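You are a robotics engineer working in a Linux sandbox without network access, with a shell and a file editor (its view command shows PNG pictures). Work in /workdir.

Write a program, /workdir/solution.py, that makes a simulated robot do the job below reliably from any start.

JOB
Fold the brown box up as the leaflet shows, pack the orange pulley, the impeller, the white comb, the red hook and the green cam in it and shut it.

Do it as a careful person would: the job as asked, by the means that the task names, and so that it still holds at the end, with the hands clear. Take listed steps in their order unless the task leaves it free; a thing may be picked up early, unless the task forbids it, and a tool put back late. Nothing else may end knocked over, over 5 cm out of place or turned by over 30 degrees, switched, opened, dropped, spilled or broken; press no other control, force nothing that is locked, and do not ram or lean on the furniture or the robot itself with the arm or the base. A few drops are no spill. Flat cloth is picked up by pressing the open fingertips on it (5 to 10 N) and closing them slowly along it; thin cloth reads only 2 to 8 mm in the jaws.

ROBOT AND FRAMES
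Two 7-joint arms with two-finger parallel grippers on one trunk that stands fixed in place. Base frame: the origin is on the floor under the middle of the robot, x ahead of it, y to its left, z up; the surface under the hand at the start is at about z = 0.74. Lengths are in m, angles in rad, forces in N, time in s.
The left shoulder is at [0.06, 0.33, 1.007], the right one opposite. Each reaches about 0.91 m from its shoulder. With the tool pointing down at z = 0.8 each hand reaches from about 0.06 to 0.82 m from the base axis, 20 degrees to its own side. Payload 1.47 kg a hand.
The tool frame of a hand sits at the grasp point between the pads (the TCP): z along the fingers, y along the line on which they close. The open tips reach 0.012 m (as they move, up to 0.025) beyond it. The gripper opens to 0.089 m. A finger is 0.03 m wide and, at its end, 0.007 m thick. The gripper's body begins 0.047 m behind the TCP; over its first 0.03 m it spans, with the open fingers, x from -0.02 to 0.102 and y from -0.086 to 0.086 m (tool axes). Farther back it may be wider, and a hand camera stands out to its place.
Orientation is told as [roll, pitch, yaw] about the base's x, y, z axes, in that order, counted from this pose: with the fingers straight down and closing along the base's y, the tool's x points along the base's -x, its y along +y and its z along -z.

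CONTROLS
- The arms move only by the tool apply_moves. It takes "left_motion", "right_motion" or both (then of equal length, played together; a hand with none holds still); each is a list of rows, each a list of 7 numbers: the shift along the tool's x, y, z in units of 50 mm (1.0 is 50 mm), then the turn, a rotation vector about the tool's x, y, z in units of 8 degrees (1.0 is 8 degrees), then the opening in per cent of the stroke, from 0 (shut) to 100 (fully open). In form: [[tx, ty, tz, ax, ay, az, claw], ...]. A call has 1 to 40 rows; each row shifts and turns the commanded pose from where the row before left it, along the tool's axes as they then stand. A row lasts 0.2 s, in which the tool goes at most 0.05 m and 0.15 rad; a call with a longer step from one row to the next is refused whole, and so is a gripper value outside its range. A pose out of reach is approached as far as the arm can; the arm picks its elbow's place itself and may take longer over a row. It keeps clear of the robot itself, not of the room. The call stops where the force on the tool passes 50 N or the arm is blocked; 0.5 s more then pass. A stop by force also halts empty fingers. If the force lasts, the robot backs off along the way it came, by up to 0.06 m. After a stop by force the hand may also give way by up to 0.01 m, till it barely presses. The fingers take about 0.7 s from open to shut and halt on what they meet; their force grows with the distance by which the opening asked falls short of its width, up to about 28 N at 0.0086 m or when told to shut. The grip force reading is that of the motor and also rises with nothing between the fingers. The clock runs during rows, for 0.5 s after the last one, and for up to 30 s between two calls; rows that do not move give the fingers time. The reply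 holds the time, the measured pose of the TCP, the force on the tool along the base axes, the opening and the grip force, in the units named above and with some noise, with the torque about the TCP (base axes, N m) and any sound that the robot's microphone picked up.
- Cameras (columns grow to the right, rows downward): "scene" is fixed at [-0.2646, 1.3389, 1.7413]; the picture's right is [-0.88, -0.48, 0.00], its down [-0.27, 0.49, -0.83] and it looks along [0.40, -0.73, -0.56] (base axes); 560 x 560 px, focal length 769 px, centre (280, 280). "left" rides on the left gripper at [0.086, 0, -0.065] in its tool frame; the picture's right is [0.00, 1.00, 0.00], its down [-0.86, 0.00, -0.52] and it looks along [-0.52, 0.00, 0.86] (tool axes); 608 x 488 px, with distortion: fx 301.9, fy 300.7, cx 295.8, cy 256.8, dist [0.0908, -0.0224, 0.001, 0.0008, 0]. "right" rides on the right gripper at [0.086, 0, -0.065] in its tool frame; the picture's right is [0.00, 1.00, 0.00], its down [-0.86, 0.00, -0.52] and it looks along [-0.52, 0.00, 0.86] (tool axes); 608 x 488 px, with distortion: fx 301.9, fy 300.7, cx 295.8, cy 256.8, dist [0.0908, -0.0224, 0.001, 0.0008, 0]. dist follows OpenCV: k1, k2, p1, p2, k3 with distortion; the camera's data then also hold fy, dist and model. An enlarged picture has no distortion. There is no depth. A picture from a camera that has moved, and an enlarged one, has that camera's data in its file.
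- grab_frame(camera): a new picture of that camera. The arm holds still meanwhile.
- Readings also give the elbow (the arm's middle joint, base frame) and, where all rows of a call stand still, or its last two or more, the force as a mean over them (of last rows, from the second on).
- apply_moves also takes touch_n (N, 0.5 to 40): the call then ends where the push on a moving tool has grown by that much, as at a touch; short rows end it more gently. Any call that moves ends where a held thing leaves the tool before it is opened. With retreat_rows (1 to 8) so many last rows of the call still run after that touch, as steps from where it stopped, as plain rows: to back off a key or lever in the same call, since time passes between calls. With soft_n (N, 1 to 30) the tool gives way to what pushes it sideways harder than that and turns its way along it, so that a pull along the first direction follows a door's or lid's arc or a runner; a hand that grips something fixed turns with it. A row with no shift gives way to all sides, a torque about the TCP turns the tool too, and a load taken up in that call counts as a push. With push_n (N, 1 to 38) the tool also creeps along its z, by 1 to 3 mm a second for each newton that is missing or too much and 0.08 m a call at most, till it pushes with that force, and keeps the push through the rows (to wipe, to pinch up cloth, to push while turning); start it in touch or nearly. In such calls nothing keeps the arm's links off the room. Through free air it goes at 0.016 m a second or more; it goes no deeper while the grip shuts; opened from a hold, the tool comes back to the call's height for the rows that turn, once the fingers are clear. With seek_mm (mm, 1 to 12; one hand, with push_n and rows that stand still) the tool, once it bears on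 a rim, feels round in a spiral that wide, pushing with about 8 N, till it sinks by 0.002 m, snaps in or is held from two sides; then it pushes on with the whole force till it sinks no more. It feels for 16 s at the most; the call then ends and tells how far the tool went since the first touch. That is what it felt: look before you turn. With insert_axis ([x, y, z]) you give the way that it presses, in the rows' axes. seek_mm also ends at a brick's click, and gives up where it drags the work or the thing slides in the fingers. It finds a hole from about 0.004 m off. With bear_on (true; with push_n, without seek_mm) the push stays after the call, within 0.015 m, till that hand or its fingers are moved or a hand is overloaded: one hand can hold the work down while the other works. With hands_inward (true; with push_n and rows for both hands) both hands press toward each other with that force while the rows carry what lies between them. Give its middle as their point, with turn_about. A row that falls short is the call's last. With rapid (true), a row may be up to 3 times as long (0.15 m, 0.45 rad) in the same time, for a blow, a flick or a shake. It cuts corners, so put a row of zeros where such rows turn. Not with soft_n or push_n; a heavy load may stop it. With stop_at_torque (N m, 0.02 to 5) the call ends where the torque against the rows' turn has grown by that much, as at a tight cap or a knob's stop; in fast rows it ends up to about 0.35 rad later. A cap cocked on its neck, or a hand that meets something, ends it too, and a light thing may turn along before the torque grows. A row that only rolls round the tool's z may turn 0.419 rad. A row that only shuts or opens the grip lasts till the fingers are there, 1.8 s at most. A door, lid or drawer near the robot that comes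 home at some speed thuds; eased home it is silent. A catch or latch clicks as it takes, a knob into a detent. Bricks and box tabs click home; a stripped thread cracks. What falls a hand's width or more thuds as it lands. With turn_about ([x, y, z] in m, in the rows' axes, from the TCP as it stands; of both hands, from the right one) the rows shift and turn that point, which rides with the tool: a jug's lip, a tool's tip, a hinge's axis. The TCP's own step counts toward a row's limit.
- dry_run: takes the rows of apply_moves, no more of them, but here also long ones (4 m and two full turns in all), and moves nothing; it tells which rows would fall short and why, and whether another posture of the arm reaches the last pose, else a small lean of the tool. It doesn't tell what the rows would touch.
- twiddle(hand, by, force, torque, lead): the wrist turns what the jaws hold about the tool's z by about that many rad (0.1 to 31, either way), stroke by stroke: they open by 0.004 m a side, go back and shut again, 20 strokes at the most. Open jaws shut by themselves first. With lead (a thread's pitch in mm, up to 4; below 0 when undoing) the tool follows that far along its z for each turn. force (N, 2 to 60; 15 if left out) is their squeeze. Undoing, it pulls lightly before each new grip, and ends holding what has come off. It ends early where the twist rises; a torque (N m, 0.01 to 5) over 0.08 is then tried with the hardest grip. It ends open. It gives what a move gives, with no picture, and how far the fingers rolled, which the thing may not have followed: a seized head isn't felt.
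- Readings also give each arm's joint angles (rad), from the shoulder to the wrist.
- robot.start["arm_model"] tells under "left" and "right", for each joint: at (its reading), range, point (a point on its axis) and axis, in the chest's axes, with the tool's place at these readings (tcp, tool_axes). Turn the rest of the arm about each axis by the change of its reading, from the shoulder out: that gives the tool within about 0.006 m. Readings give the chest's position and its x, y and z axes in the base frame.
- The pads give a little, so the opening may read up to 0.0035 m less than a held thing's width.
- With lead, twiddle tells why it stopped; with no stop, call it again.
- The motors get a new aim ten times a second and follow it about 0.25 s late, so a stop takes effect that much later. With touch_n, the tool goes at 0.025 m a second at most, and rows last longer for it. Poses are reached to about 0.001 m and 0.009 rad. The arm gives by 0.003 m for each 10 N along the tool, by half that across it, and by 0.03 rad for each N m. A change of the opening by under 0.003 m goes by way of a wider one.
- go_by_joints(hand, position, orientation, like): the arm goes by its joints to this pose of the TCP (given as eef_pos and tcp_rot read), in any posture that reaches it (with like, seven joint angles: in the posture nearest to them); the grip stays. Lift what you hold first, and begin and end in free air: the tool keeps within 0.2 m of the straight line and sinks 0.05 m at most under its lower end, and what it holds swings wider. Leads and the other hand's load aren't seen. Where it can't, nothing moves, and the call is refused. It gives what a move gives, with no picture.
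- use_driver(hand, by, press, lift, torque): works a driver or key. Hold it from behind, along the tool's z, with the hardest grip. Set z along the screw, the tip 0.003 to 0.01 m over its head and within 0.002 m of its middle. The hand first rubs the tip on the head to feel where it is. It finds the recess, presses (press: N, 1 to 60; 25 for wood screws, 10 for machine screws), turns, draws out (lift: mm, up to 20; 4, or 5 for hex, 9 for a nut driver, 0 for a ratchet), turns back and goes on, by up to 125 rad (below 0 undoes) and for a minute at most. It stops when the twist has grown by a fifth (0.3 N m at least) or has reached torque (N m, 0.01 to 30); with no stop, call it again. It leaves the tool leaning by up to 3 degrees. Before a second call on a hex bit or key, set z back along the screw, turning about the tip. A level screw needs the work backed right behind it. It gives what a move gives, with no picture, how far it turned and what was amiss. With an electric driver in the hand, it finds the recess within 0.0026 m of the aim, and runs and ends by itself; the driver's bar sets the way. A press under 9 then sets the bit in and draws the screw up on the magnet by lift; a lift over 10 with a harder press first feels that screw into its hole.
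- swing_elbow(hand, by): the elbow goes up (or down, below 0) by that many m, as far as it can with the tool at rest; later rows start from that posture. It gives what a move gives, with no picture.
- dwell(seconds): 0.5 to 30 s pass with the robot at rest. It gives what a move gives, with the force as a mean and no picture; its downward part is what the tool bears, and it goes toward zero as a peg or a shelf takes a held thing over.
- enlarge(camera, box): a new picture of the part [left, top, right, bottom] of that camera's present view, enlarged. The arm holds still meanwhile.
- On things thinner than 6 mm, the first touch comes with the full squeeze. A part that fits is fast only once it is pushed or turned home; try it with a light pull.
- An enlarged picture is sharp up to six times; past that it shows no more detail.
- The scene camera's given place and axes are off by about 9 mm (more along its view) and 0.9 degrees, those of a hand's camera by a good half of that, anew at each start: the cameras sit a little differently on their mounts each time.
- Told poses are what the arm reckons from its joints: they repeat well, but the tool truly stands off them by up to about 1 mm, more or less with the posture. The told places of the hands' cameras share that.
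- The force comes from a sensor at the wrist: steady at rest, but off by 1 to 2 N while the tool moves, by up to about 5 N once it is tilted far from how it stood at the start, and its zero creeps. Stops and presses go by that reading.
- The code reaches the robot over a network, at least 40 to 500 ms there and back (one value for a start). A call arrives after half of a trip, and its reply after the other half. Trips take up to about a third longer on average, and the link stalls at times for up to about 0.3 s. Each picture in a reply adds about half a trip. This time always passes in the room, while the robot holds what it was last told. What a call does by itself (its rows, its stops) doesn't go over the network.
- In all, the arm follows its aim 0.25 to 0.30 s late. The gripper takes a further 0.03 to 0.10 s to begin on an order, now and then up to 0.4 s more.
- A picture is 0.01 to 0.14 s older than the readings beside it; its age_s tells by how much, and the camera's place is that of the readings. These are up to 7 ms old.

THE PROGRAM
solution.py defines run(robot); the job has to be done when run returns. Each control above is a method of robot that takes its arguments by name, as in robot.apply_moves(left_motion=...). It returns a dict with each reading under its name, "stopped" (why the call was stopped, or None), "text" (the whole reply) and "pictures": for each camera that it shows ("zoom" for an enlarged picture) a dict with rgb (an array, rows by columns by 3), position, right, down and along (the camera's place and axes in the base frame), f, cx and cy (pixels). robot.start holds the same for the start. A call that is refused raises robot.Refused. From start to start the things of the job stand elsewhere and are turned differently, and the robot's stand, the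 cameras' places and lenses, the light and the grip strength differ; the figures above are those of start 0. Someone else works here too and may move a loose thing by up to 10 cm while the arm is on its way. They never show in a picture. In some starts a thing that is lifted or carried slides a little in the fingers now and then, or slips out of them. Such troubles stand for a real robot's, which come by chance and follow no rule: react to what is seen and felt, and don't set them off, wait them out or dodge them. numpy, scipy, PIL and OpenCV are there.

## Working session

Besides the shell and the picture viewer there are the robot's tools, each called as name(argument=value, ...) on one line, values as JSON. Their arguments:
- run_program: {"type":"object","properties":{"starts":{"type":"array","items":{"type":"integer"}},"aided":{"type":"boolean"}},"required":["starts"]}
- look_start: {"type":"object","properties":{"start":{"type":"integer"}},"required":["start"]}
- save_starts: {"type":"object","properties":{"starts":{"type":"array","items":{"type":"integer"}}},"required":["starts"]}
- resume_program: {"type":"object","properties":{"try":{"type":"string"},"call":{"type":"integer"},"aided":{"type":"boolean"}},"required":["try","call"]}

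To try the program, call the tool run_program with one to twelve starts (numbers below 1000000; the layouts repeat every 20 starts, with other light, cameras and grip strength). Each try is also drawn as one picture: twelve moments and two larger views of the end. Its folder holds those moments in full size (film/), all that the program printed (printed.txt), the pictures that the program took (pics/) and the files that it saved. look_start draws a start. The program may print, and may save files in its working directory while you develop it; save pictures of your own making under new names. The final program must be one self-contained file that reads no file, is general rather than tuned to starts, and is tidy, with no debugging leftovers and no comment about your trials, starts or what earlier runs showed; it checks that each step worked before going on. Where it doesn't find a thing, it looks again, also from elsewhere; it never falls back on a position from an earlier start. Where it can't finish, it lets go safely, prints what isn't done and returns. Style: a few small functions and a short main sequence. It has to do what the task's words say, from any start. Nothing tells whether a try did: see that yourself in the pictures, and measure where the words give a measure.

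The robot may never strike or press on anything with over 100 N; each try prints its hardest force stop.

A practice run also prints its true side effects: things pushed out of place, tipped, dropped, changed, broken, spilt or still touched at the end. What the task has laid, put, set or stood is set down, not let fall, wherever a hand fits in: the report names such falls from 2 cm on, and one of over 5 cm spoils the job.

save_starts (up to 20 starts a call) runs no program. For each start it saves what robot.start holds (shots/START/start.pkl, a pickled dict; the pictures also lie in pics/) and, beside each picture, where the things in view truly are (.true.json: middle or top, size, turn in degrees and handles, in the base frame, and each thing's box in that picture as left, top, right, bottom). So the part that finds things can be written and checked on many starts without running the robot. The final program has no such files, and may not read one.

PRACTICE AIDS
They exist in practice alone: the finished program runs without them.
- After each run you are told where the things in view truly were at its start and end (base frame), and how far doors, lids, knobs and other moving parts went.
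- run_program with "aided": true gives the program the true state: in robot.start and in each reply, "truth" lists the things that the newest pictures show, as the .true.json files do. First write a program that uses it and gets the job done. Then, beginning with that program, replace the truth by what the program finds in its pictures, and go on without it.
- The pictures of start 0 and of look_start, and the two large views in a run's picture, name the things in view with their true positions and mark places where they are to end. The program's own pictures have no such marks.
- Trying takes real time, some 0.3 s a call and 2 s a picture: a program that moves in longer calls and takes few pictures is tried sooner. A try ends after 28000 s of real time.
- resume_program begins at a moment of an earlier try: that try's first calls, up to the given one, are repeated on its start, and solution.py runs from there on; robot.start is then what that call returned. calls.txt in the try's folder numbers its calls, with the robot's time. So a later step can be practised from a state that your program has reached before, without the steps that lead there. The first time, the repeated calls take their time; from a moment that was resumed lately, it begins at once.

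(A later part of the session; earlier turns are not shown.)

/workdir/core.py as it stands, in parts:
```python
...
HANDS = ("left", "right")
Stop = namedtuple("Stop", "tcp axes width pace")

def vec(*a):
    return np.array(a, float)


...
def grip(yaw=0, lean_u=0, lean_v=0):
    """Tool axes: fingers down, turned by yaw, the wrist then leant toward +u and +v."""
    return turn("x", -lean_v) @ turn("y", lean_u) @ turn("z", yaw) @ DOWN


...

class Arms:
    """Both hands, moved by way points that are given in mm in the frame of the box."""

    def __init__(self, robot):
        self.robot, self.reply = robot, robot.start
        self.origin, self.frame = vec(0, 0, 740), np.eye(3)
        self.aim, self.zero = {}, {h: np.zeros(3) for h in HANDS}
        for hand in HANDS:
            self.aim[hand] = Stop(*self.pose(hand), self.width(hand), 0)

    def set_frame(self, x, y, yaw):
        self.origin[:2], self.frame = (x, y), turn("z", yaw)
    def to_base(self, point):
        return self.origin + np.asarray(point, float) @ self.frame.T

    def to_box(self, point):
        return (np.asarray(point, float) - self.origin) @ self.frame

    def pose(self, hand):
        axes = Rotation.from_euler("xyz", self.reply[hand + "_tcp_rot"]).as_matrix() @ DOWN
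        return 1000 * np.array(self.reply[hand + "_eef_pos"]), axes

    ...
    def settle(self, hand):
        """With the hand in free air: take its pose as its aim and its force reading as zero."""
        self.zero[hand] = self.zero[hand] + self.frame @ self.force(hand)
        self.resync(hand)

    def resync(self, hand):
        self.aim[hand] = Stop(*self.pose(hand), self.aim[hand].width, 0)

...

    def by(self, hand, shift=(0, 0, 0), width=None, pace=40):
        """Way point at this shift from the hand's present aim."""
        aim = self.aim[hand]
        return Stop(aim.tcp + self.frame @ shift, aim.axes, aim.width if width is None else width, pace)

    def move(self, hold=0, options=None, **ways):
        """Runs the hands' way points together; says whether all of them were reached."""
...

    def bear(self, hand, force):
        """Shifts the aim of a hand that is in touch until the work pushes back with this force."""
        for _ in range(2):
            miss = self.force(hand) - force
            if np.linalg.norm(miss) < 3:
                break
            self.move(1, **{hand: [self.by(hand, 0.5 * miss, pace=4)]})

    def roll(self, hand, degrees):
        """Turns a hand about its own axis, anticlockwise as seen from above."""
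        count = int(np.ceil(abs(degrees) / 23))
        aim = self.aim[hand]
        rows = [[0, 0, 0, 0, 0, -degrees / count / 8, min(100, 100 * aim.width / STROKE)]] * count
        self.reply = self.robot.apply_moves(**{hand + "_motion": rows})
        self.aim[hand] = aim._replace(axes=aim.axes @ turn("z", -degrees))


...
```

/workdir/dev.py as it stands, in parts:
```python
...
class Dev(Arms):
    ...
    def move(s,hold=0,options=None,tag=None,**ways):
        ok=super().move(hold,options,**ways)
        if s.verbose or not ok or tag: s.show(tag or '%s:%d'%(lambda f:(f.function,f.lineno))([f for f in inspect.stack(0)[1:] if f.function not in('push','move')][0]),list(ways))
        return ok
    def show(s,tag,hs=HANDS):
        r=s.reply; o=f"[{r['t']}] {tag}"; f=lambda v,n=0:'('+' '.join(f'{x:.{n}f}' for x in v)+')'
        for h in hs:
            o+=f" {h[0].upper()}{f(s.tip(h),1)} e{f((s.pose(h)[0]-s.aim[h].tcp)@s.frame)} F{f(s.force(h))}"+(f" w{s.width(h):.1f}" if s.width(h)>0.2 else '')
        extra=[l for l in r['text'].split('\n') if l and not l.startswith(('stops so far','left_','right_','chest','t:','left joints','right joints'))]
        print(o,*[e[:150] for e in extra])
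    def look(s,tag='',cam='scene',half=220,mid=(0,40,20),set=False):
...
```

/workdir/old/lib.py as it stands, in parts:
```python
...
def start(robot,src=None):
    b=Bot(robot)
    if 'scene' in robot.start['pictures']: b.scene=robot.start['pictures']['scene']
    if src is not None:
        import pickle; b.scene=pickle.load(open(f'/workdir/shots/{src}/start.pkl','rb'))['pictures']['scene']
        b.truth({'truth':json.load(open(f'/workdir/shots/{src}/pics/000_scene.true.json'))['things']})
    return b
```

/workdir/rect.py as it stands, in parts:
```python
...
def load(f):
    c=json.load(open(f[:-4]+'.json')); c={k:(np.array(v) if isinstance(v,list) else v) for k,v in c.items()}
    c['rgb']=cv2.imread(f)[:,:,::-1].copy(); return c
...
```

```bash
cd /workdir; head -42 runs/019_start10/printed.txt
```

```text
[3.1] run:6 L(45.0 99.6 199.0) e(-0 -0 -1) F(-0 0 -0) R(-159.2 -150.7 151.0) e(1 -1 1) F(-0 -0 0)
[7.3] hold_down:4 L(44.8 -0.5 10.7) e(-0 -1 -1) F(0 -0 0)
[9.5] hold_down:5 L(45.6 0.6 3.3) e(1 1 10) F(-10 5 26)
[10.8] bear:119 L(45.7 0.7 3.6) e(7 -1 10) F(4 -1 17)
[11.9] bear:119 L(45.7 0.7 3.3) e(7 -1 14) F(0 1 28)
[14.2] lift_edge:13 R(-160.4 -0.5 5.9) e(1 -1 -0) F(-0 0 0)
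[16.9] lift_edge:14 R(-154.1 0.2 0.4) e(-6 0 2) F(-8 -3 5)
[18.1] bear:119 R(-154.1 0.3 0.5) e(-8 2 0) F(-10 -0 3)
[19.2] bear:119 R(-154.1 0.2 0.5) e(-10 2 0) F(-12 -1 3)
[21.5] lift_edge:20 R(-146.5 -0.2 27.7) e(-10 1 -1) F(-12 -0 2)
[23.4] lift_edge:21 R(-162.2 0.2 1.2) e(-0 0 0) F(0 -0 -0)
[29.2] fold_side:28 R(-67.0 2.1 27.7) e(-3 2 7) F(-7 -4 12)
[30.7] fold_side:29 R(-86.7 0.2 49.5) e(0 0 0) F(-2 -0 -0) right hand out of reach, approached as far as the arm can: row 4 (row 4: the arm would meet the other arm; short by 0.015 m and 0.0 rad)
[32.2] let_up:9 L(39.1 1.6 80.2) e(-7 1 -13) F(-1 0 -0)
   LOOK  ([26.0, 3.0, 1.0], 4.0, 0) {'lbe': -6, 'lfe': -6, 'left side': 80}
   frame [426. 183. 740.] 4.0
[35.3] hold_down:4 R(-45.2 0.8 12.5) e(-0 1 0) F(0 -0 -1)
[37.4] hold_down:5 R(-43.1 2.1 3.8) e(2 2 11) F(-4 -5 17)
[38.7] bear:119 R(-43.1 2.1 3.7) e(2 4 15) F(-4 -2 20)
[39.8] bear:119 R(-43.1 2.1 3.6) e(2 5 17) F(-5 -2 24)
[41.8] lift_edge:13 L(155.4 0.3 2.7) e(-6 0 -3) F(-9 2 23)
[44.5] lift_edge:14 L(157.1 0.3 3.1) e(9 0 4) F(15 -1 0)
[46.8] lift_edge:20 L(138.0 1.1 15.6) e(-2 1 -11) F(9 -1 -23)
[48.8] lift_edge:21 L(163.2 0.7 2.7) e(-2 1 2) F(-2 -0 2)
[54.5] fold_side:28 L(64.6 2.2 8.9) e(-2 2 -12) F(9 -1 -23)
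[56.4] fold_side:29 L(112.0 1.1 79.4) e(-2 1 -11) F(9 -1 -22)
[58.8] let_up:9 R(-41.9 1.9 92.9) e(1 -0 -0) F(-0 -0 0)
   LOOK  ([12.0, 1.0, 1.0], 5.0, 0) {'lbe': -6, 'lfe': -6, 'left side': 73}
   frame [438. 185. 740.] 5.0
[60.6] run:10 L(58.2 130.6 108.5) e(-2 1 -12) F(9 -2 -23)
[63.4] ears:38 L(-2.1 131.0 88.5) e(-2 1 -11) F(9 -1 -23) w75.9 R(0.3 -50.3 100.6) e(0 -0 1) F(-0 -0 0)
[64.8] hold_down:4 R(0.6 -50.1 12.3) e(1 -0 0) F(-0 0 0)
[67.0] hold_down:5 R(0.4 -48.7 3.6) e(0 1 11) F(-5 -4 16)
[68.3] bear:119 R(0.5 -48.7 3.5) e(3 3 15) F(-3 -3 22)
[69.4] bear:119 R(0.4 -48.6 3.5) e(4 4 16) F(-2 -2 22)
[72.1] ear:33 L(-177.9 117.9 8.3) e(-2 1 -12) F(9 -1 -23) w75.9
[74.8] ear:34 L(-94.8 84.4 9.2) e(0 0 0) F(7 -2 -20) w77.2 stopped in row 11 (right hand): the force on the tool passed its limit at 50 N (the readings are from after the stop); the commanded pose is now the m
[78.4] ear:35 L(-84.4 44.4 19.7) e(-0 1 -0) F(8 -1 -23) w8.4
[80.9] ear:36 L(-85.7 45.0 89.8) e(0 2 -0) F(9 -1 -23) w50.0
[83.8] ear:33 L(174.6 118.7 19.0) e(-1 2 -1) F(9 -1 -23) w76.4
[86.9] ear:34 L(93.4 45.1 19.7) e(-1 2 -0) F(8 -2 -23) w76.4
[88.9] ear:35 L(82.9 45.0 19.5) e(-1 2 -1) F(9 -2 -23) w7.3
```

```bash
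cd /workdir; python3 - <<'E'
s=open('core.py').read()
s=s.replace("                for hand in HANDS:\n                    self.resync(hand)\n                return False\n        return True","                for hand in HANDS if self.reply[\"stopped\"] else ways:\n                    self.resync(hand)\n                raise Snag(\"a move was cut short\")")
s=s.replace("class Arms:","class Snag(Exception):\n    \"\"\"A step didn't go as it should.\"\"\"\n\n\nclass Arms:")
a=s.index('    def bear(self'); b=s.index('    def roll(self')
s=s[:a]+'''    def give(self, hand, force):
        """How far the arm yields when the work pushes on the tool with this force."""
        away = self.to_box(self.aim[hand].tcp) - self.to_box(SHOULDER[hand])
        away = vec(*away[:2], 0) / np.linalg.norm(away[:2])
        return 0.56 * force + 0.26 * (force[2] * away + force @ away * Z)

    def bear(self, hand, force):
        """Shifts the aim of a hand that is in touch until the work pushes back with this force."""
        for _ in range(2):
            miss = self.force(hand) - force
            if np.linalg.norm(miss) < 4:
                break
            self.move(1, **{hand: [self.by(hand, self.give(hand, miss), pace=4)]})

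'''+s[b:]
s=s.replace('Stop = named','SHOULDER = {"left": (60, 330, 1007), "right": (60, -330, 1007)}\nU, V, Z = np.eye(3)\nStop = named')
open('core.py','w').write(s)
s=open('dev.py').read()
s=s.replace("        ok=super().move(hold,options,**ways)\n        if s.verbose or not ok or tag: s.show(","        ok=False\n        try: super().move(hold,options,**ways); ok=True\n        finally:\n          if s.verbose or not ok or tag: s.show(").replace("        return ok\n","")
s=s.replace("e[:150]","e[:200]")
open('dev.py','w').write(s)
E
cat > steps.py <<'E'
from core import *
def hold_down(arms,hand,point,axes,width=0,brace=(0,0,0)):
    force=25*Z+brace
    arms.move(**{hand:[arms.at(point+85*Z,axes,width),arms.at(point+12*Z,axes,width)]}); arms.settle(hand)
    arms.move(1,**{hand:[arms.at(point+3*Z,axes,width,4),arms.at(point+3*Z-arms.give(hand,force),axes,width,4)]})
    arms.bear(hand,force)
def let_up(arms,hand,height=90):
    tip=arms.tip(hand); axes=arms.frame.T@arms.aim[hand].axes; width=arms.aim[hand].width
    arms.move(**{hand:[arms.at(tip+3*Z,axes,width,5),arms.at(tip+height*Z,axes,width)]})
def lift_edge(arms,hand,hinge,out,length,axes,newtons,rise):
    nose=(-15*np.sign(axes[:,0]@out),4*np.sign(-axes[2,1]),0)
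    def at(d,z,pace=40,load=0): return arms.at(hinge+d*out+z*Z-arms.give(hand,load*out),axes,0,pace,nose)
    arms.move(**{hand:[at(length+7,85),at(length+7,6)]}); arms.settle(hand)
    arms.move(1,**{hand:[at(length+7,-0.7,3),at(length,-0.7,3),at(length,-0.7,2.5,newtons)]})
    arms.bear(hand,newtons*out+2*Z)
    edge=(arms.tip(hand,nose)-hinge)@out
    way=[arms.by(hand,z*Z-(length-np.sqrt(length**2-z*z))*out,pace=4) for z in np.linspace(0,rise,5)[1:]]
    if length>100:
        for w in [arms.by(hand,z*Z,pace=3) for z in(2,4,7)]+way: arms.move(**{hand:[w]})
    else: arms.move(**{hand:way})
    arms.move(**{hand:[at(edge+8,rise,8),at(edge+8,1,15)]})
    return lambda d,*more: at(d+edge-length,*more)
def fold_side(arms,s,top=148):
    out=s*U; hand,holder=HANDS[::s]
    hold_down(arms,holder,-45*out,grip(90-90*s,0,-25*s),0,-4*out)
    at=lift_edge(arms,hand,86.5*out,out,53,grip(90+90*s,0,15*s),13,28)
    way=[at(53,1,5,10)]+[at(53*c,53*n-10,6,10) for c,n in map(polar,range(20,56,7))]
    arms.move(1,**{hand:way+[at(42*c+1.5*n,42*n-1.5*c,10,6) for c,n in map(polar,np.linspace(70,top,8))]})
    arms.move(**{hand:[at(-15,50,15),at(10,90,20)]})
    let_up(arms,holder); arms.look(set=True)
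def ear(arms,hand,s,e,axes):
    def at(du,dv,z=20,width=76,pace=15): return arms.at((s*(92+du+42),e*(78.5+dv),z),axes,width,pace)
    arms.move(**{hand:[at(42,38,90,pace=40),at(42,38,pace=25)]})
    arms.move(**{hand:[at(-10,38),at(-40,25),at(-42,-10),at(-40,-35)]})
    arms.move(2,**{hand:[at(-50,-35,width=8,pace=4)]})
    arms.move(**{hand:[at(-48,-35,width=50,pace=1),at(-48,-35,90,50,30)]})
def ears(arms,hand,holder,e):
    axes=grip(180+90*e,0,8*e); hold_axes=grip(180-90*e,0,-10*e); spot=vec(0,-70 if e>0 else 45,0)
    arms.move(**{hand:[arms.at((0,e*130,100),axes,76)],holder:[arms.at(spot+100*Z,hold_axes,50)]})
    hold_down(arms,holder,spot,hold_axes,50)
    for s in (-1,1): ear(arms,hand,s,e,axes)
    arms.look()
def front_wall(arms):
    axes=grip(90)
    at=lift_edge(arms,'right',-81.5*V,-V,110,axes,11,45); arms.look()
    way=[at(110,8,5,8)]+[at(110*c,110*n-14,8,8) for c,n in map(polar,range(16,56,7))]
    arms.move(1,right=way+[at(95*c+1.5*n,1.5+95*n-1.5*c,10) for c,n in map(polar,np.linspace(60,95,5))]); arms.look()
E
cat > solution.py <<'E'
import sys; sys.path.insert(0,'/workdir')
from dev import *
from steps import *
def run(robot):
    a=Dev(robot)
    a.move(left=[a.at((45,100,200),grip())],right=[a.at((-160,-150,150),grip())])
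    a.roll('left',180)
    fold_side(a,-1)
    fold_side(a,1)
    a.move(left=[a.at((60,150,120),grip(180))],right=[a.at((0,-120,120),grip(0))]); a.roll('left',90); a.roll('right',-270)
    ears(a,'left','right',1)
    let_up(a,'right')
    ears(a,'right','left',-1)
    a.move(right=[a.at((0,-215,100),grip(90))])
    front_wall(a)
E
```

```text
(no output)
```

run_program(starts=[10], aided=true)

```text
start 10: the program crashed; ended at 71 s after 32 calls; force stops 0; side effects: order box is still touched; order box front is still touched; picture: runs/020_start10/film.png
truly, at the start (base frame, m): brown box middle [0.4, 0.18, 0.741], turned 1.0 degrees; orange pulley middle [0.331, -0.085, 0.748], turned 23.0 degrees; brown box inside top [0.4, 0.182, 0.743], turned 1.0 degrees; impeller middle [0.444, -0.093, 0.748], turned 101.0 degrees; white comb middle [0.584, 0.038, 0.748], turned -97.0 degrees; red hook middle [0.455, -0.177, 0.748], turned 105.0 degrees; green cam middle [0.368, -0.194, 0.748], turned -44.0 degrees; brown box right side middle [0.513, 0.182, 0.741], turned to -0.0 degrees (shut 90.0, open 0.0); brown box right back ear middle [0.511, 0.29, 0.741], turned to 0.0 degrees (shut 90.0, open 0.0); brown box back wall middle [0.398, 0.288, 0.741], turned to -0.0 degrees (shut 90.0, open 0.0); yellow plug middle [0.434, -0.276, 0.745], turned -90.0 degrees; brown box right front ear middle [0.516, 0.075, 0.741], turned to -0.0 degrees (shut 90.0, open 0.0); brown box right lid wing middle [0.498, 0.397, 0.741], turned to 0.0 degrees (shut 90.0, open 0.0); brown box front wall middle [0.403, 0.072, 0.741], turned to -0.0 degrees (shut 90.0, open 0.0); yellow plug middle [0.434, -0.324, 0.745], turned -90.0 degrees; brown box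 lid middle [0.396, 0.391, 0.741], turned to 0.0 degrees (shut 90.0, open 0.0)
truly, at the end (base frame, m): brown box middle [0.399, 0.181, 0.742], turned 1.0 degrees; orange pulley middle [0.331, -0.085, 0.748], turned 23.0 degrees; brown box inside top [0.399, 0.183, 0.743], turned 1.0 degrees; impeller middle [0.444, -0.093, 0.748], turned 101.0 degrees; white comb middle [0.584, 0.038, 0.748], turned -97.0 degrees; red hook middle [0.455, -0.177, 0.748], turned 105.0 degrees; green cam middle [0.368, -0.194, 0.748], turned -44.0 degrees; brown box front wall middle [0.402, 0.073, 0.741], turned to 0.3 degrees (shut 90.0, open 0.0); brown box wall top middle [0.402, 0.043, 0.741], turned to 0.0 degrees (shut 90.0, open 0.0); brown box left back ear middle [0.301, 0.287, 0.767], turned to -1.0 degrees (shut 90.0, open 0.0); brown box inner wall middle [0.403, 0.014, 0.742], turned to -0.0 degrees (shut 90.0, open 0.0); brown box left front ear middle [0.306, 0.072, 0.766], turned to -1.1 degrees (shut 90.0, open 0.0); brown box right front ear middle [0.497, 0.076, 0.766], turned to -0.7 degrees (shut 90.0, open 0.0); brown box left side middle [0.304, 0.179, 0.767], turned to 71.7 degrees (shut 90.0, open 0.0); brown box right side middle [0.494, 0.184, 0.767], turned to 71.7 degrees (shut 90.0, open 0.0); brown box left lid wing middle [0.292, 0.394, 0.742], turned to 0.0 degrees (shut 90.0, open 0.0)
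truly, parts that move: brown box right side turns from 90 (shut) to 0 (open) degrees: -0 at the start, -0 to 140.8 on the way, 71.7 at the end; brown box right back ear turns from 90 (shut) to 0 (open) degrees: 0 at the start, -11.2 to 0.1 on the way, -0.6 at the end; brown box back wall turns from 90 (shut) to 0 (open) degrees: -0 at the start, -0.3 to 0.1 on the way, -0.3 at the end; brown box right front ear turns from 90 (shut) to 0 (open) degrees: -0 at the start, -11.2 to -0 on the way, -0.7 at the end; brown box right lid wing turns from 90 (shut) to 0 (open) degrees: 0 at the start, 0 to 0 on the way, 0 at the end; brown box front wall turns from 90 (shut) to 0 (open) degrees: -0 at the start, -0 to 0.3 on the way, 0.3 at the end; brown box lid turns from 90 (shut) to 0 (open) degrees: 0 at the start, -0.1 to 0 on the way, -0.1 at the end; brown box left front ear turns from 90 (shut) to 0 (open) degrees: -0 at the start, -12.8 to -0 on the way, -1.1 at the end
(-146.7 3.2 29.1) e(-9 0 -0) F(-11 -1 1)
[22.1] lift_edge:21 R(-164.3 3.9 2.8) e(-2 0 1) F(-0 0 -0)
[27.8] fold_side:28 R(-69.1 5.4 29.0) e(-6 2 4) F(-8 -3 8)
[29.7] fold_side:29 R(-112.7 3.5 91.3) e(-1 -0 0) F(-0 0 -0)
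[31.9] let_up:9 L(42.4 -0.6 94.5) e(-2 -0 1) F(-1 1 -0)
   LOOK  ([-1.0, 0.0, 1.0], 1.0, 0) {'left side': 72}
   frame [399. 180. 740.] 1.0
[33.8] hold_down:4 R(-45.8 -0.1 12.1) e(-1 -0 0) F(-0 -0 -0)
[36.2] hold_down:5 R(-45.1 1.1 3.8) e(1 6 14) F(-3 -0 19)
[37.3] bear:130 R(-45.0 1.1 3.7) e(1 8 17) F(-4 -0 24)
[39.0] lift_edge:13 L(160.9 -3.7 7.6) e(-1 0 1) F(-1 1 -0)
[42.0] lift_edge:14 L(155.3 -3.6 1.7) e(7 0 5) F(13 -1 0)
[44.3] lift_edge:20 L(146.7 -3.1 29.7) e(7 1 5) F(12 -1 2)
[46.2] lift_edge:21 L(163.0 -5.2 2.0) e(-0 -1 -0) F(-0 0 -0)
[52.0] fold_side:28 L(70.7 -4.1 29.2) e(6 -0 6) F(8 1 8)
[53.9] fold_side:29 L(112.1 -4.7 91.1) e(-0 -1 0) F(0 0 -0)
[56.2] let_up:9 R(-45.9 0.9 93.5) e(-0 -0 -0) F(-0 0 -0)
   LOOK  ([0.0, 1.0, 1.0], 1.0, 0) {'left side': 72, 'right side': 72}
   frame [399. 181. 740.] 1.0
[58.2] run:10 L(59.2 148.2 120.2) e(-1 -2 0) F(0 -1 0) R(0.7 -120.4 120.4) e(1 -1 0) F(-0 0 0)
[64.2] ears:39 L(-0.9 128.1 100.0) e(-1 -2 0) F(0 -0 -0) w75.9 R(-0.3 -70.4 99.3) e(-0 -0 -1) F(-0 0 0) w50.0
[65.5] hold_down:4 R(-0.3 -70.0 11.8) e(-0 0 -0) F(-0 1 0) w50.0
[68.4] hold_down:5 R(-0.1 -69.0 5.4) e(4 6 16) F(-2 0 26) w52.1
[70.9] ear:33 L(-174.9 114.0 55.9) e(0 0 0) F(-0 -1 0) w75.9 left hand out of reach, approached as far as the arm can: row 7 (row 7: joint 2, 4 at its end (1 is at the shoulder); short by 0.012 m and 0.0 rad)
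Traceback (most recent call last):
  File "solution.py", line 11, in run
    ears(a,'left','right',1)
    ~~~~^^^^^^^^^^^^^^^^^^^^
  File "/workdir/steps.py", line 41, in ears
    for s in (-1,1): ear(arms,hand,s,e,axes)
                     ~~~^^^^^^^^^^^^^^^^^^^^
  File "/workdir/steps.py", line 33, in ear
    arms.move(**{hand:[at(42,38,90,pace=40),at(42,38,pace=25)]})
    ~~~~~~~~~^^^^^^^^^^^^^^^^^^^^^^^^^^^^^^^^^^^^^^^^^^^^^^^^^^^
  File "/workdir/dev.py", line 19, in move
    try: super().move(hold,options,**ways); ok=True
         ~~~~~~~~~~~~^^^^^^^^^^^^^^^^^^^^^
  File "/workdir/core.py", line 104, in move
    raise Snag("a move was cut short")
core.Snag: a move was cut short
```

```bash
cd /workdir; head -32 runs/020_start10/printed.txt
```

```text
[3.1] run:6 L(45.0 99.6 199.0) e(-0 -0 -1) F(-0 0 -0) R(-159.2 -150.7 151.0) e(1 -1 1) F(-0 -0 0)
[7.3] hold_down:4 L(45.6 0.2 10.9) e(1 0 -1) F(0 -0 0)
[9.7] hold_down:5 L(44.4 -0.4 3.6) e(7 -2 15) F(0 -0 32)
[10.8] bear:130 L(44.3 -0.4 3.7) e(8 -1 13) F(4 -1 24)
[13.1] lift_edge:13 R(-160.4 3.7 6.9) e(1 -0 -0) F(0 -0 0)
[15.8] lift_edge:14 R(-154.7 3.3 1.4) e(-7 -0 -0) F(-9 -1 1)
[17.0] bear:130 R(-154.7 3.2 1.4) e(-9 0 0) F(-12 -2 4)
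[19.3] lift_edge:20 R(-146.7 3.2 29.1) e(-9 0 -0) F(-11 -1 1)
[22.1] lift_edge:21 R(-164.3 3.9 2.8) e(-2 0 1) F(-0 0 -0)
[27.8] fold_side:28 R(-69.1 5.4 29.0) e(-6 2 4) F(-8 -3 8)
[29.7] fold_side:29 R(-112.7 3.5 91.3) e(-1 -0 0) F(-0 0 -0)
[31.9] let_up:9 L(42.4 -0.6 94.5) e(-2 -0 1) F(-1 1 -0)
   LOOK  ([-1.0, 0.0, 1.0], 1.0, 0) {'left side': 72}
   frame [399. 180. 740.] 1.0
[33.8] hold_down:4 R(-45.8 -0.1 12.1) e(-1 -0 0) F(-0 -0 -0)
[36.2] hold_down:5 R(-45.1 1.1 3.8) e(1 6 14) F(-3 -0 19)
[37.3] bear:130 R(-45.0 1.1 3.7) e(1 8 17) F(-4 -0 24)
[39.0] lift_edge:13 L(160.9 -3.7 7.6) e(-1 0 1) F(-1 1 -0)
[42.0] lift_edge:14 L(155.3 -3.6 1.7) e(7 0 5) F(13 -1 0)
[44.3] lift_edge:20 L(146.7 -3.1 29.7) e(7 1 5) F(12 -1 2)
[46.2] lift_edge:21 L(163.0 -5.2 2.0) e(-0 -1 -0) F(-0 0 -0)
[52.0] fold_side:28 L(70.7 -4.1 29.2) e(6 -0 6) F(8 1 8)
[53.9] fold_side:29 L(112.1 -4.7 91.1) e(-0 -1 0) F(0 0 -0)
[56.2] let_up:9 R(-45.9 0.9 93.5) e(-0 -0 -0) F(-0 0 -0)
   LOOK  ([0.0, 1.0, 1.0], 1.0, 0) {'left side': 72, 'right side': 72}
   frame [399. 181. 740.] 1.0
[58.2] run:10 L(59.2 148.2 120.2) e(-1 -2 0) F(0 -1 0) R(0.7 -120.4 120.4) e(1 -1 0) F(-0 0 0)
[64.2] ears:39 L(-0.9 128.1 100.0) e(-1 -2 0) F(0 -0 -0) w75.9 R(-0.3 -70.4 99.3) e(-0 -0 -1) F(-0 0 0) w50.0
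[65.5] hold_down:4 R(-0.3 -70.0 11.8) e(-0 0 -0) F(-0 1 0) w50.0
[68.4] hold_down:5 R(-0.1 -69.0 5.4) e(4 6 16) F(-2 0 26) w52.1
[70.9] ear:33 L(-174.9 114.0 55.9) e(0 0 0) F(-0 -1 0) w75.9 left hand out of reach, approached as far as the arm can: row 7 (row 7: joint 2, 4 at its end (1 is at the shoulder); short by 0.012 m and 0.0 rad)
Traceback (most recent call last):
```

```bash
cd /workdir; python3 - <<'E'
import pickle,numpy as np
np.set_printoptions(precision=3,suppress=True)
s=pickle.load(open('shots/10/start.pkl','rb')); m=s['arm_model']
print(s.keys())
for h in m:
    print(h, m[h].keys() if isinstance(m[h],dict) else type(m[h]))
print(m['left'])
for k in range(20):
    s=pickle.load(open(f'shots/{k}/start.pkl','rb')); print(k,s['chest position'],np.array(s['arm_model']['left']['joints'][1]['point']) if 'joints' in s['arm_model']['left'] else '',s['left_eef_pos'],s['right_eef_pos'],s['left_tcp_rot'],s['right_tcp_rot'])
E
```

```text
dict_keys(['stopped', 'text', 't', 'left_eef_pos', 'left_tcp_rot', 'left_wrist_force', 'left_moment', 'left_width', 'left_grasp_force', 'left_joint angles', 'left_elbow', 'right_eef_pos', 'right_tcp_rot', 'right_wrist_force', 'right_moment', 'right_width', 'right_grasp_force', 'right_joint angles', 'right_elbow', 'chest position', 'chest axes', 'pictures', 'arm_model'])
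left dict_keys(['at', 'range', 'point', 'axis', 'slides', 'tcp', 'tool_axes'])
right dict_keys(['at', 'range', 'point', 'axis', 'slides', 'tcp', 'tool_axes'])
{'at': [1.62839, -0.46845, -1.20271, 2.07939, -0.45693, 1.27269, -2.53073], 'range': [[-3.05433, 3.05433], [-2.02458, 2.05949], [-3.05433, 3.05433], [-0.05236, 3.15905], [-3.05433, 3.05433], [-1.65806, 3.10669], [-3.05433, 3.05433]], 'point': [[0.06, 0.33, 0.0], [0.06, 0.33, 0.0], [0.0676, 0.4621, 0.2614], [0.1155, 0.4424, 0.27], [0.4205, 0.2717, 0.2363], [0.4205, 0.2717, 0.2363], [0.483, 0.2282, 0.1394]], 'axis': [[0.0, 0.0, -1.0], [0.9983, -0.0575, 0.0], [-0.026, -0.4508, -0.8923], [0.4072, 0.8104, -0.4213], [-0.7848, 0.5464, 0.2925], [0.5716, 0.8205, 0.0007], [-0.0015, 0.0002, 1.0]], 'slides': [False, False, False, False, False, False, False], 'tcp': [0.4833, 0.2282, -0.0104], 'tool_axes': [[-1.0, -0.0025, -0.0015], [-0.0025, 1.0, -0.0002], [0.0015, -0.0002, -1.0]]}
0 [-0.0, 0.0, 1.007]  [0.4492, 0.1109, 0.9886] [0.5285, -0.229, 0.9791] [0.0, 0.0, 0.002] [0.0, 0.0, 0.0]
1 [-0.0, 0.0001, 1.0071]  [0.5722, 0.3303, 0.9822] [0.6013, -0.2347, 0.9746] [0.0, -0.002, 0.002] [0.0, 0.0, 0.0]
2 [0.0001, 0.0002, 1.007]  [0.4534, 0.0933, 0.9753] [0.4027, -0.2281, 1.0508] [0.0, 0.0, 0.0] [0.0, 0.0, 0.0]
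3 [0.0001, -0.0001, 1.0071]  [0.3972, 0.2371, 1.0608] [0.4397, -0.1427, 1.0298] [0.0, 0.0, 0.0] [0.0, 0.0, 0.002]
4 [0.0, -0.0001, 1.007]  [0.4284, 0.1752, 1.0364] [0.4265, -0.18, 1.0633] [0.0, 0.0, 0.0] [0.0, 0.0, 0.0]
5 [0.0001, -0.0001, 1.0069]  [0.4592, 0.0578, 0.9952] [0.5009, -0.4326, 0.9958] [-0.002, 0.0, 0.002] [0.0, 0.0, 0.0]
6 [-0.0001, 0.0001, 1.007]  [0.4963, 0.1014, 0.9785] [0.4502, -0.4165, 1.0814] [0.0, 0.0, 0.0] [0.0, -0.001, 0.002]
7 [-0.0001, -0.0004, 1.007]  [0.3787, 0.0983, 1.0767] [0.4765, -0.3404, 1.0041] [-0.002, 0.0, 0.0] [0.0, 0.0, 0.0]
8 [-0.0, 0.0, 1.007]  [0.4265, 0.1818, 1.0008] [0.5, -0.1949, 0.9886] [0.002, -0.002, 0.0] [0.0, 0.002, 0.0]
9 [-0.0, 0.0001, 1.007]  [0.6047, 0.2457, 0.9886] [0.4708, -0.2771, 1.0069] [0.0, -0.002, 0.001] [0.001, 0.002, -0.002]
10 [-0.0, -0.0001, 1.0069]  [0.4833, 0.2284, 0.9967] [0.4098, -0.2153, 1.0359] [0.0, -0.002, 0.003] [-0.002, -0.002, 0.004]
11 [0.0001, -0.0, 1.007]  [0.4536, 0.0923, 1.0089] [0.4425, -0.2544, 1.0036] [0.0, 0.0, 0.002] [0.0, 0.0, 0.0]
12 [0.0, 0.0001, 1.007]  [0.3736, 0.1174, 1.0674] [0.4168, -0.1996, 1.0308] [0.0, 0.0, 0.002] [0.0, 0.002, 0.0]
13 [-0.0, 0.0001, 1.007]  [0.4262, 0.1787, 1.0552] [0.5981, -0.2267, 0.9849] [0.0, 0.0, 0.0] [0.0, 0.002, -0.002]
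14 [-0.0002, 0.0001, 1.007]  [0.4572, 0.0704, 0.9973] [0.3802, -0.2636, 1.0726] [0.0, 0.002, 0.0] [-0.002, 0.0, 0.002]
15 [-0.0001, -0.0, 1.0069]  [0.4367, 0.1531, 1.0662] [0.4374, -0.1513, 1.0378] [0.0, 0.0, 0.0] [-0.004, 0.0, -0.004]
16 [0.0002, 0.0001, 1.0068]  [0.4079, 0.2184, 1.0814] [0.5721, -0.2843, 1.0059] [0.0, 0.0, 0.0] [0.0, 0.0, 0.002]
17 [0.0, 0.0002, 1.0071]  [0.4156, 0.2032, 1.0813] [0.4294, -0.1729, 1.0097] [0.0, 0.0, 0.0] [0.0, 0.0, 0.002]
18 [0.0, 0.0001, 1.0069]  [0.4202, 0.1938, 1.0647] [0.4055, -0.2231, 1.0796] [0.0, 0.0, 0.0] [0.0, 0.0, 0.002]
19 [-0.0001, -0.0001, 1.0068]  [0.4357, 0.1566, 1.0066] [0.5716, -0.3217, 0.9878] [0.0, 0.0, 0.0] [0.0, -0.002, -0.002]
```

```bash
cd /workdir
python3 - <<'E'
s=open('core.py').read()
s=s.replace('''    def by(self''','''    def easy(self, hand, point, axes):
        """The tool axes, leant as far as needed to keep the wrist well within the arm's reach."""
        arm = np.asarray(point) - 271 * axes[:, 2] - self.to_box(SHOULDER[hand])
        span = np.linalg.norm(arm)
        tilt = (np.clip(span, 285, 670) - span) / 271
        return Rotation.from_rotvec(tilt * np.cross(Z, arm) / span).as_matrix() @ axes

    def by(self''')
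open('core.py','w').write(s)
s=open('steps.py').read()
a=s.index('def ear('); b=s.index('def ears(')
s=s[:a]+'''def ear(arms,hand,s,e,axes):
    def at(du,dv,z=20,width=0,pace=15):
        point=vec(s*(92+du),e*(78.5+dv),z); finger=(0,-np.sign(s*axes[0,1])*(width/2+4),0)
        return arms.at(point,arms.easy(hand,point+s*width/2*U,axes),width,pace,finger)
    arms.move(**{hand:[at(42,38,90,pace=40),at(42,38,pace=25),at(42,38),at(-10,38),at(-32,25),at(-34,25,20,76,8),at(-42,20,20,76),at(-42,-10,20,76),at(-40,-35,20,76)]})
    arms.move(2,**{hand:[at(-15,-35,20,8,5)]})
    arms.move(**{hand:[at(-36,-35,20,50),at(-36,-35,20,50),at(-36,-35,90,50,30)]})
'''+s[b:]
s=s.replace("arms.at((0,e*130,100),axes,76)","arms.at((0,e*130,100),axes)")
open('steps.py','w').write(s)
E
cat > solution.py <<'E'
import sys; sys.path.insert(0,'/workdir')
from dev import *
from steps import *
def run(robot):
    a=Dev(robot,10,(399,181,1))
    ears(a,'left','right',1)
    let_up(a,'right')
    ears(a,'right','left',-1)
    a.move(right=[a.at((0,-215,100),grip(90))])
    front_wall(a)
E
sed -n 24,32p runs/020_start10/calls.txt
```

```text
24 56.2 s apply_moves
25 56.4 s enlarge
26 58.2 s apply_moves
27 59.8 s apply_moves
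28 62.9 s apply_moves
29 64.2 s apply_moves
30 65.5 s apply_moves
31 68.4 s apply_moves
32 70.9 s apply_moves
```

resume_program(try="runs/020_start10", call=28, aided=true)

```text
start 10: the program crashed; ended at 90 s after 11 calls; force stops 0; side effects: none; picture: runs/021_start10/film.png
truly, at the start (base frame, m): brown box middle [0.4, 0.18, 0.741], turned 1.0 degrees; orange pulley middle [0.331, -0.085, 0.748], turned 23.0 degrees; brown box inside top [0.4, 0.182, 0.743], turned 1.0 degrees; impeller middle [0.444, -0.093, 0.748], turned 101.0 degrees; white comb middle [0.584, 0.038, 0.748], turned -97.0 degrees; red hook middle [0.455, -0.177, 0.748], turned 105.0 degrees; green cam middle [0.368, -0.194, 0.748], turned -44.0 degrees; brown box right side middle [0.513, 0.182, 0.741], turned to -0.0 degrees (shut 90.0, open 0.0); brown box right back ear middle [0.511, 0.29, 0.741], turned to 0.0 degrees (shut 90.0, open 0.0); brown box back wall middle [0.398, 0.288, 0.741], turned to -0.0 degrees (shut 90.0, open 0.0); yellow plug middle [0.434, -0.276, 0.745], turned -90.0 degrees; brown box right front ear middle [0.516, 0.075, 0.741], turned to -0.0 degrees (shut 90.0, open 0.0); brown box right lid wing middle [0.498, 0.397, 0.741], turned to 0.0 degrees (shut 90.0, open 0.0); brown box front wall middle [0.403, 0.072, 0.741], turned to -0.0 degrees (shut 90.0, open 0.0); yellow plug middle [0.434, -0.324, 0.745], turned -90.0 degrees; brown box lid middle [0.396, 0.391, 0.741], turned to 0.0 degrees (shut 90.0, open 0.0)
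truly, at the end (base frame, m): brown box middle [0.399, 0.181, 0.742], turned 1.0 degrees; orange pulley middle [0.331, -0.085, 0.748], turned 23.0 degrees; brown box inside top [0.399, 0.183, 0.743], turned 1.0 degrees; impeller middle [0.444, -0.093, 0.748], turned 101.0 degrees; white comb middle [0.584, 0.038, 0.748], turned -97.0 degrees; red hook middle [0.455, -0.177, 0.748], turned 105.0 degrees; green cam middle [0.368, -0.194, 0.748], turned -44.0 degrees; brown box front wall middle [0.401, 0.073, 0.742], turned to 0.4 degrees (shut 90.0, open 0.0); brown box wall top middle [0.402, 0.043, 0.742], turned to 0.2 degrees (shut 90.0, open 0.0); brown box right back ear middle [0.469, 0.26, 0.778], turned to 91.0 degrees (shut 90.0, open 0.0); brown box inner wall middle [0.402, 0.014, 0.742], turned to -0.0 degrees (shut 90.0, open 0.0); brown box right side middle [0.497, 0.183, 0.766], turned to 64.7 degrees (shut 90.0, open 0.0); brown box left front ear middle [0.302, 0.072, 0.765], turned to -1.1 degrees (shut 90.0, open 0.0); brown box right front ear middle [0.499, 0.076, 0.765], turned to -0.7 degrees (shut 90.0, open 0.0); brown box left side middle [0.3, 0.179, 0.765], turned to 63.1 degrees (shut 90.0, open 0.0); brown box back wall middle [0.397, 0.289, 0.742], turned to -0.1 degrees (shut 90.0, open 0.0)
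truly, parts that move: brown box right side turns from 90 (shut) to 0 (open) degrees: -0 at the start, -0 to 140.8 on the way, 64.7 at the end; brown box right back ear turns from 90 (shut) to 0 (open) degrees: 0 at the start, -11.2 to 172 on the way, 91 at the end; brown box back wall turns from 90 (shut) to 0 (open) degrees: -0 at the start, -1.3 to 0.1 on the way, -0.1 at the end; brown box right front ear turns from 90 (shut) to 0 (open) degrees: -0 at the start, -11.2 to -0 on the way, -0.7 at the end; brown box right lid wing turns from 90 (shut) to 0 (open) degrees: 0 at the start, 0 to 0 on the way, 0 at the end; brown box front wall turns from 90 (shut) to 0 (open) degrees: -0 at the start, -0 to 1 on the way, 0.4 at the end; brown box lid turns from 90 (shut) to 0 (open) degrees: 0 at the start, -0.1 to 0 on the way, -0.1 at the end; brown box left front ear turns from 90 (shut) to 0 (open) degrees: -0 at the start, -12.8 to -0 on the way, -1.1 at the end
[64.0] ears:40 L(-0.7 129.2 100.4) e(-1 -1 0) F(-0 0 0) R(0.0 -70.6 99.5) e(0 -0 -1) F(-0 -0 0) w50.5
[65.4] hold_down:4 R(0.1 -70.5 11.9) e(0 -0 -0) F(-0 0 0) w50.0
[68.2] hold_down:5 R(-0.8 -69.6 5.3) e(3 5 16) F(-2 0 25) w52.1
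[74.0] ear:35 L(-93.5 42.8 25.3) e(0 -1 1) F(-0 1 0) w75.9
[75.7] ear:36 L(-82.9 42.5 21.4) e(2 -1 1) F(3 -1 -2) w10.8
[78.0] ear:37 L(-85.4 43.3 91.2) e(-1 -0 1) F(-0 0 0) w50.0
[84.0] ear:35 L(94.4 42.4 21.7) e(0 -1 2) F(-0 0 -0) w76.4
[85.7] ear:36 L(84.2 42.0 20.8) e(-1 -1 1) F(-2 -0 -1) w10.5
[87.4] ear:37 L(85.0 42.9 91.9) e(-0 -1 2) F(-0 -0 0) w49.7
   LOOK  ([0.0, 0.0, 3.0], 1.0, 1) {'left side': 63, 'rbe': 91, 'right side': 65}
[89.6] let_up:9 R(-1.0 -67.6 12.8) e(0 0 0) F(-0 -0 2) w49.7 stopped in row 7 (right hand): the held thing left the tool; the commanded pose is now the measured one
Traceback (most recent call last):
  File "solution.py", line 7, in run
    let_up(a,'right')
    ~~~~~~^^^^^^^^^^^
  File "/workdir/steps.py", line 9, in let_up
    arms.move(**{hand:[arms.at(tip+3*Z,axes,width,5),arms.at(tip+height*Z,axes,width)]})
    ~~~~~~~~~^^^^^^^^^^^^^^^^^^^^^^^^^^^^^^^^^^^^^^^^^^^^^^^^^^^^^^^^^^^^^^^^^^^^^^^^^^^
  File "/workdir/dev.py", line 19, in move
    try: super().move(hold,options,**ways); ok=True
         ~~~~~~~~~~~~^^^^^^^^^^^^^^^^^^^^^
  File "/workdir/core.py", line 111, in move
    raise Snag("a move was cut short")
core.Snag: a move was cut short
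```

```bash
cd /workdir
python3 - <<'E'
s=open('steps.py').read()
s=s.replace("arms.move(2,**{hand:[at(-15,-35,20,8,5)]})","arms.move(1,**{hand:[at(-17,-35,20,10,5)]})")
s=s.replace("[at(-36,-35,20,50),at(-36,-35,20,50),at(-36,-35,90,50,30)]","[at(-84,-35,20,76,8),at(-66,-35,20,76,6),at(-66,-35,90,76,30)]")
s=s.replace("width=arms.aim[hand].width\n","width=arms.aim[hand].width; width+=8*(width>0)\n").replace("arms.move(**{hand:[arms.at(tip+3*Z,axes,width,5)","arms.move(**{hand:[arms.by(hand,4*Z,width),arms.at(tip+3*Z,axes,width,5)")
open('steps.py','w').write(s)
E
```

```text
(no output)
```

resume_program(try="runs/020_start10", call=28, aided=true)

```text
start 10: the program crashed; ended at 97 s after 14 calls; force stops 1, the hardest at 56 N; side effects: order box is still touched; picture: runs/022_start10/film.png
truly, at the start (base frame, m): brown box middle [0.4, 0.18, 0.741], turned 1.0 degrees; orange pulley middle [0.331, -0.085, 0.748], turned 23.0 degrees; brown box inside top [0.4, 0.182, 0.743], turned 1.0 degrees; impeller middle [0.444, -0.093, 0.748], turned 101.0 degrees; white comb middle [0.584, 0.038, 0.748], turned -97.0 degrees; red hook middle [0.455, -0.177, 0.748], turned 105.0 degrees; green cam middle [0.368, -0.194, 0.748], turned -44.0 degrees; brown box right side middle [0.513, 0.182, 0.741], turned to -0.0 degrees (shut 90.0, open 0.0); brown box right back ear middle [0.511, 0.29, 0.741], turned to 0.0 degrees (shut 90.0, open 0.0); brown box back wall middle [0.398, 0.288, 0.741], turned to -0.0 degrees (shut 90.0, open 0.0); yellow plug middle [0.434, -0.276, 0.745], turned -90.0 degrees; brown box right front ear middle [0.516, 0.075, 0.741], turned to -0.0 degrees (shut 90.0, open 0.0); brown box right lid wing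 middle [0.498, 0.397, 0.741], turned to 0.0 degrees (shut 90.0, open 0.0); brown box front wall middle [0.403, 0.072, 0.741], turned to -0.0 degrees (shut 90.0, open 0.0); yellow plug middle [0.434, -0.324, 0.745], turned -90.0 degrees; brown box lid middle [0.396, 0.391, 0.741], turned to 0.0 degrees (shut 90.0, open 0.0)
truly, at the end (base frame, m): brown box middle [0.399, 0.18, 0.741], turned 1.0 degrees; orange pulley middle [0.331, -0.085, 0.748], turned 23.0 degrees; brown box inside top [0.399, 0.182, 0.743], turned 1.0 degrees; impeller middle [0.444, -0.093, 0.748], turned 101.0 degrees; white comb middle [0.584, 0.038, 0.748], turned -97.0 degrees; red hook middle [0.455, -0.177, 0.748], turned 105.0 degrees; green cam middle [0.368, -0.194, 0.748], turned -44.0 degrees; brown box back wall middle [0.397, 0.289, 0.742], turned to 0.0 degrees (shut 90.0, open 0.0); brown box right back ear middle [0.464, 0.261, 0.776], turned to 88.2 degrees (shut 90.0, open 0.0); brown box left back ear middle [0.331, 0.257, 0.776], turned to 89.8 degrees (shut 90.0, open 0.0); brown box right side middle [0.494, 0.182, 0.767], turned to 71.9 degrees (shut 90.0, open 0.0); brown box left side middle [0.304, 0.178, 0.767], turned to 72.0 degrees (shut 90.0, open 0.0); brown box wall top middle [0.402, 0.042, 0.742], turned to 0.0 degrees (shut 90.0, open 0.0); brown box front wall middle [0.402, 0.072, 0.742], turned to 0.0 degrees (shut 90.0, open 0.0); brown box inner wall middle [0.403, 0.013, 0.742], turned to -0.0 degrees (shut 90.0, open 0.0); brown box left front ear middle [0.306, 0.071, 0.767], turned to -1.1 degrees (shut 90.0, open 0.0)
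truly, parts that move: brown box right side turns from 90 (shut) to 0 (open) degrees: -0 at the start, -0 to 89.3 on the way, 71.9 at the end; brown box right back ear turns from 90 (shut) to 0 (open) degrees: 0 at the start, -0.6 to 172 on the way, 88.2 at the end; brown box back wall turns from 90 (shut) to 0 (open) degrees: -0 at the start, -1.2 to 0.1 on the way, 0 at the end; brown box right front ear turns from 90 (shut) to 0 (open) degrees: -0 at the start, -0.7 to -0 on the way, -0.7 at the end; brown box right lid wing turns from 90 (shut) to 0 (open) degrees: 0 at the start, 0 to 0 on the way, 0 at the end; brown box front wall turns from 90 (shut) to 0 (open) degrees: -0 at the start, -0 to 0.5 on the way, 0 at the end; brown box lid turns from 90 (shut) to 0 (open) degrees: 0 at the start, -0.1 to 0 on the way, -0.1 at the end; brown box wall top turns from 90 (shut) to 0 (open) degrees: -0 at the start, -0 to -0 on the way, 0 at the end
[64.2] ears:40 L(0.1 129.3 100.5) e(0 -1 1) F(0 0 0) R(-0.1 -69.7 99.2) e(-0 0 -1) F(-0 0 0) w50.0
[65.5] hold_down:4 R(-0.4 -70.7 11.0) e(-0 -1 -1) F(-0 1 0) w50.0
[68.4] hold_down:5 R(-0.2 -69.9 5.6) e(4 5 16) F(-2 0 24) w52.1
[74.2] ear:35 L(-93.6 42.3 25.0) e(0 -1 1) F(0 0 0) w75.6
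[75.7] ear:36 L(-83.2 42.7 21.3) e(1 -1 1) F(-0 -0 -1) w11.1
[78.6] ear:37 L(-67.3 43.4 91.2) e(1 -0 1) F(-0 0 -0) w76.4
[84.6] ear:35 L(93.9 42.2 21.6) e(-0 -1 1) F(-1 0 0) w76.7
[86.1] ear:36 L(83.7 42.5 21.6) e(-0 -1 2) F(0 0 2) w10.0
[89.1] ear:37 L(68.3 42.8 91.7) e(0 -1 2) F(-0 -0 0) w76.4
   LOOK  ([0.0, 0.0, 2.0], 1.0, 0) {'left side': 72, 'rbe': 88, 'right side': 72}
[91.7] let_up:9 R(-1.0 -70.6 95.5) e(-1 -1 -0) F(-0 -1 -0) w58.1
[93.0] ears:40 R(-0.5 -129.8 100.5) e(-0 0 1) F(-0 -1 -0) L(-0.0 44.5 101.0) e(-0 -1 1) F(-0 0 -0) w50.0
[94.4] hold_down:4 L(0.4 43.9 13.1) e(0 -1 1) F(0 -0 -0) w50.0
[96.6] hold_down:5 L(3.5 45.7 5.5) e(0 0 0) F(1 -0 5) w50.8 stopped in row 8 (left hand): the force on the tool passed its limit at 56 N (the readings are from after the stop); the commanded pose is now the measured one
Traceback (most recent call last):
  File "solution.py", line 8, in run
    ears(a,'right','left',-1)
    ~~~~^^^^^^^^^^^^^^^^^^^^^
  File "/workdir/steps.py", line 41, in ears
    hold_down(arms,holder,spot,hold_axes,50)
    ~~~~~~~~~^^^^^^^^^^^^^^^^^^^^^^^^^^^^^^^
  File "/workdir/steps.py", line 5, in hold_down
    arms.move(1,**{hand:[arms.at(point+3*Z,axes,width,4),arms.at(point+3*Z-arms.give(hand,force),axes,width,4)]})
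    ~~~~~~~~~^^^^^^^^^^^^^^^^^^^^^^^^^^^^^^^^^^^^^^^^^^^^^^^^^^^^^^^^^^^^^^^^^^^^^^^^^^^^^^^^^^^^^^^^^^^^^^^^^^^^
  File "/workdir/dev.py", line 19, in move
    try: super().move(hold,options,**ways); ok=True
         ~~~~~~~~~~~~^^^^^^^^^^^^^^^^^^^^^
  File "/workdir/core.py", line 111, in move
    raise Snag("a move was cut short")
core.Snag: a move was cut short
```

```bash
cd /workdir; cat > solution.py <<'E'
import sys; sys.path.insert(0,'/workdir')
from dev import *
from steps import *
def run(robot):
    a=Dev(robot); a.verbose=False; log=[]
    def rec(h,k): log.append(dict(h=h,k=k,q=a.reply[h+'_joint angles'],e=a.pose(h)[0]-a.aim[h].tcp,de=Rotation.from_matrix(a.pose(h)[1]@a.aim[h].axes.T).as_rotvec(),F=a.frame@a.force(h),M=a.reply[h+'_moment'],tip=a.to_base(a.tip(h))))
    for h,spots in (('left',[((0,45),0,0),((-60,-40),0,25),((120,0),0,15),((120,-110),0,0),((100,200),-20,0)]),('right',[((-120,0),0,-15),((0,-170),0,0),((60,30),0,-25),((-100,-120),0,0)])):
        for (u,v),lu,lv in spots:
            ax=grip(0,lu,lv); p=vec(u,v,0)
            a.move(**{h:[a.at(p+70*Z,ax),a.at(p+10*Z,ax)]}); a.settle(h)
            for d in [(0,0,-3),(3,0,-3),(0,3,-3),(-3,-3,-3),(0,0,-5.5)]:
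                try: a.move(2,**{h:[a.at(p+d,ax,0,4)]}); rec(h,0)
                except Snag: break
            a.move(**{h:[a.at(p+70*Z,ax)]})
        a.move(**{h:[a.at((0,250 if h=='left' else -300,200),grip())]})
    pickle.dump(log,open('log.pkl','wb'))
E
```

```text
(no output)
```

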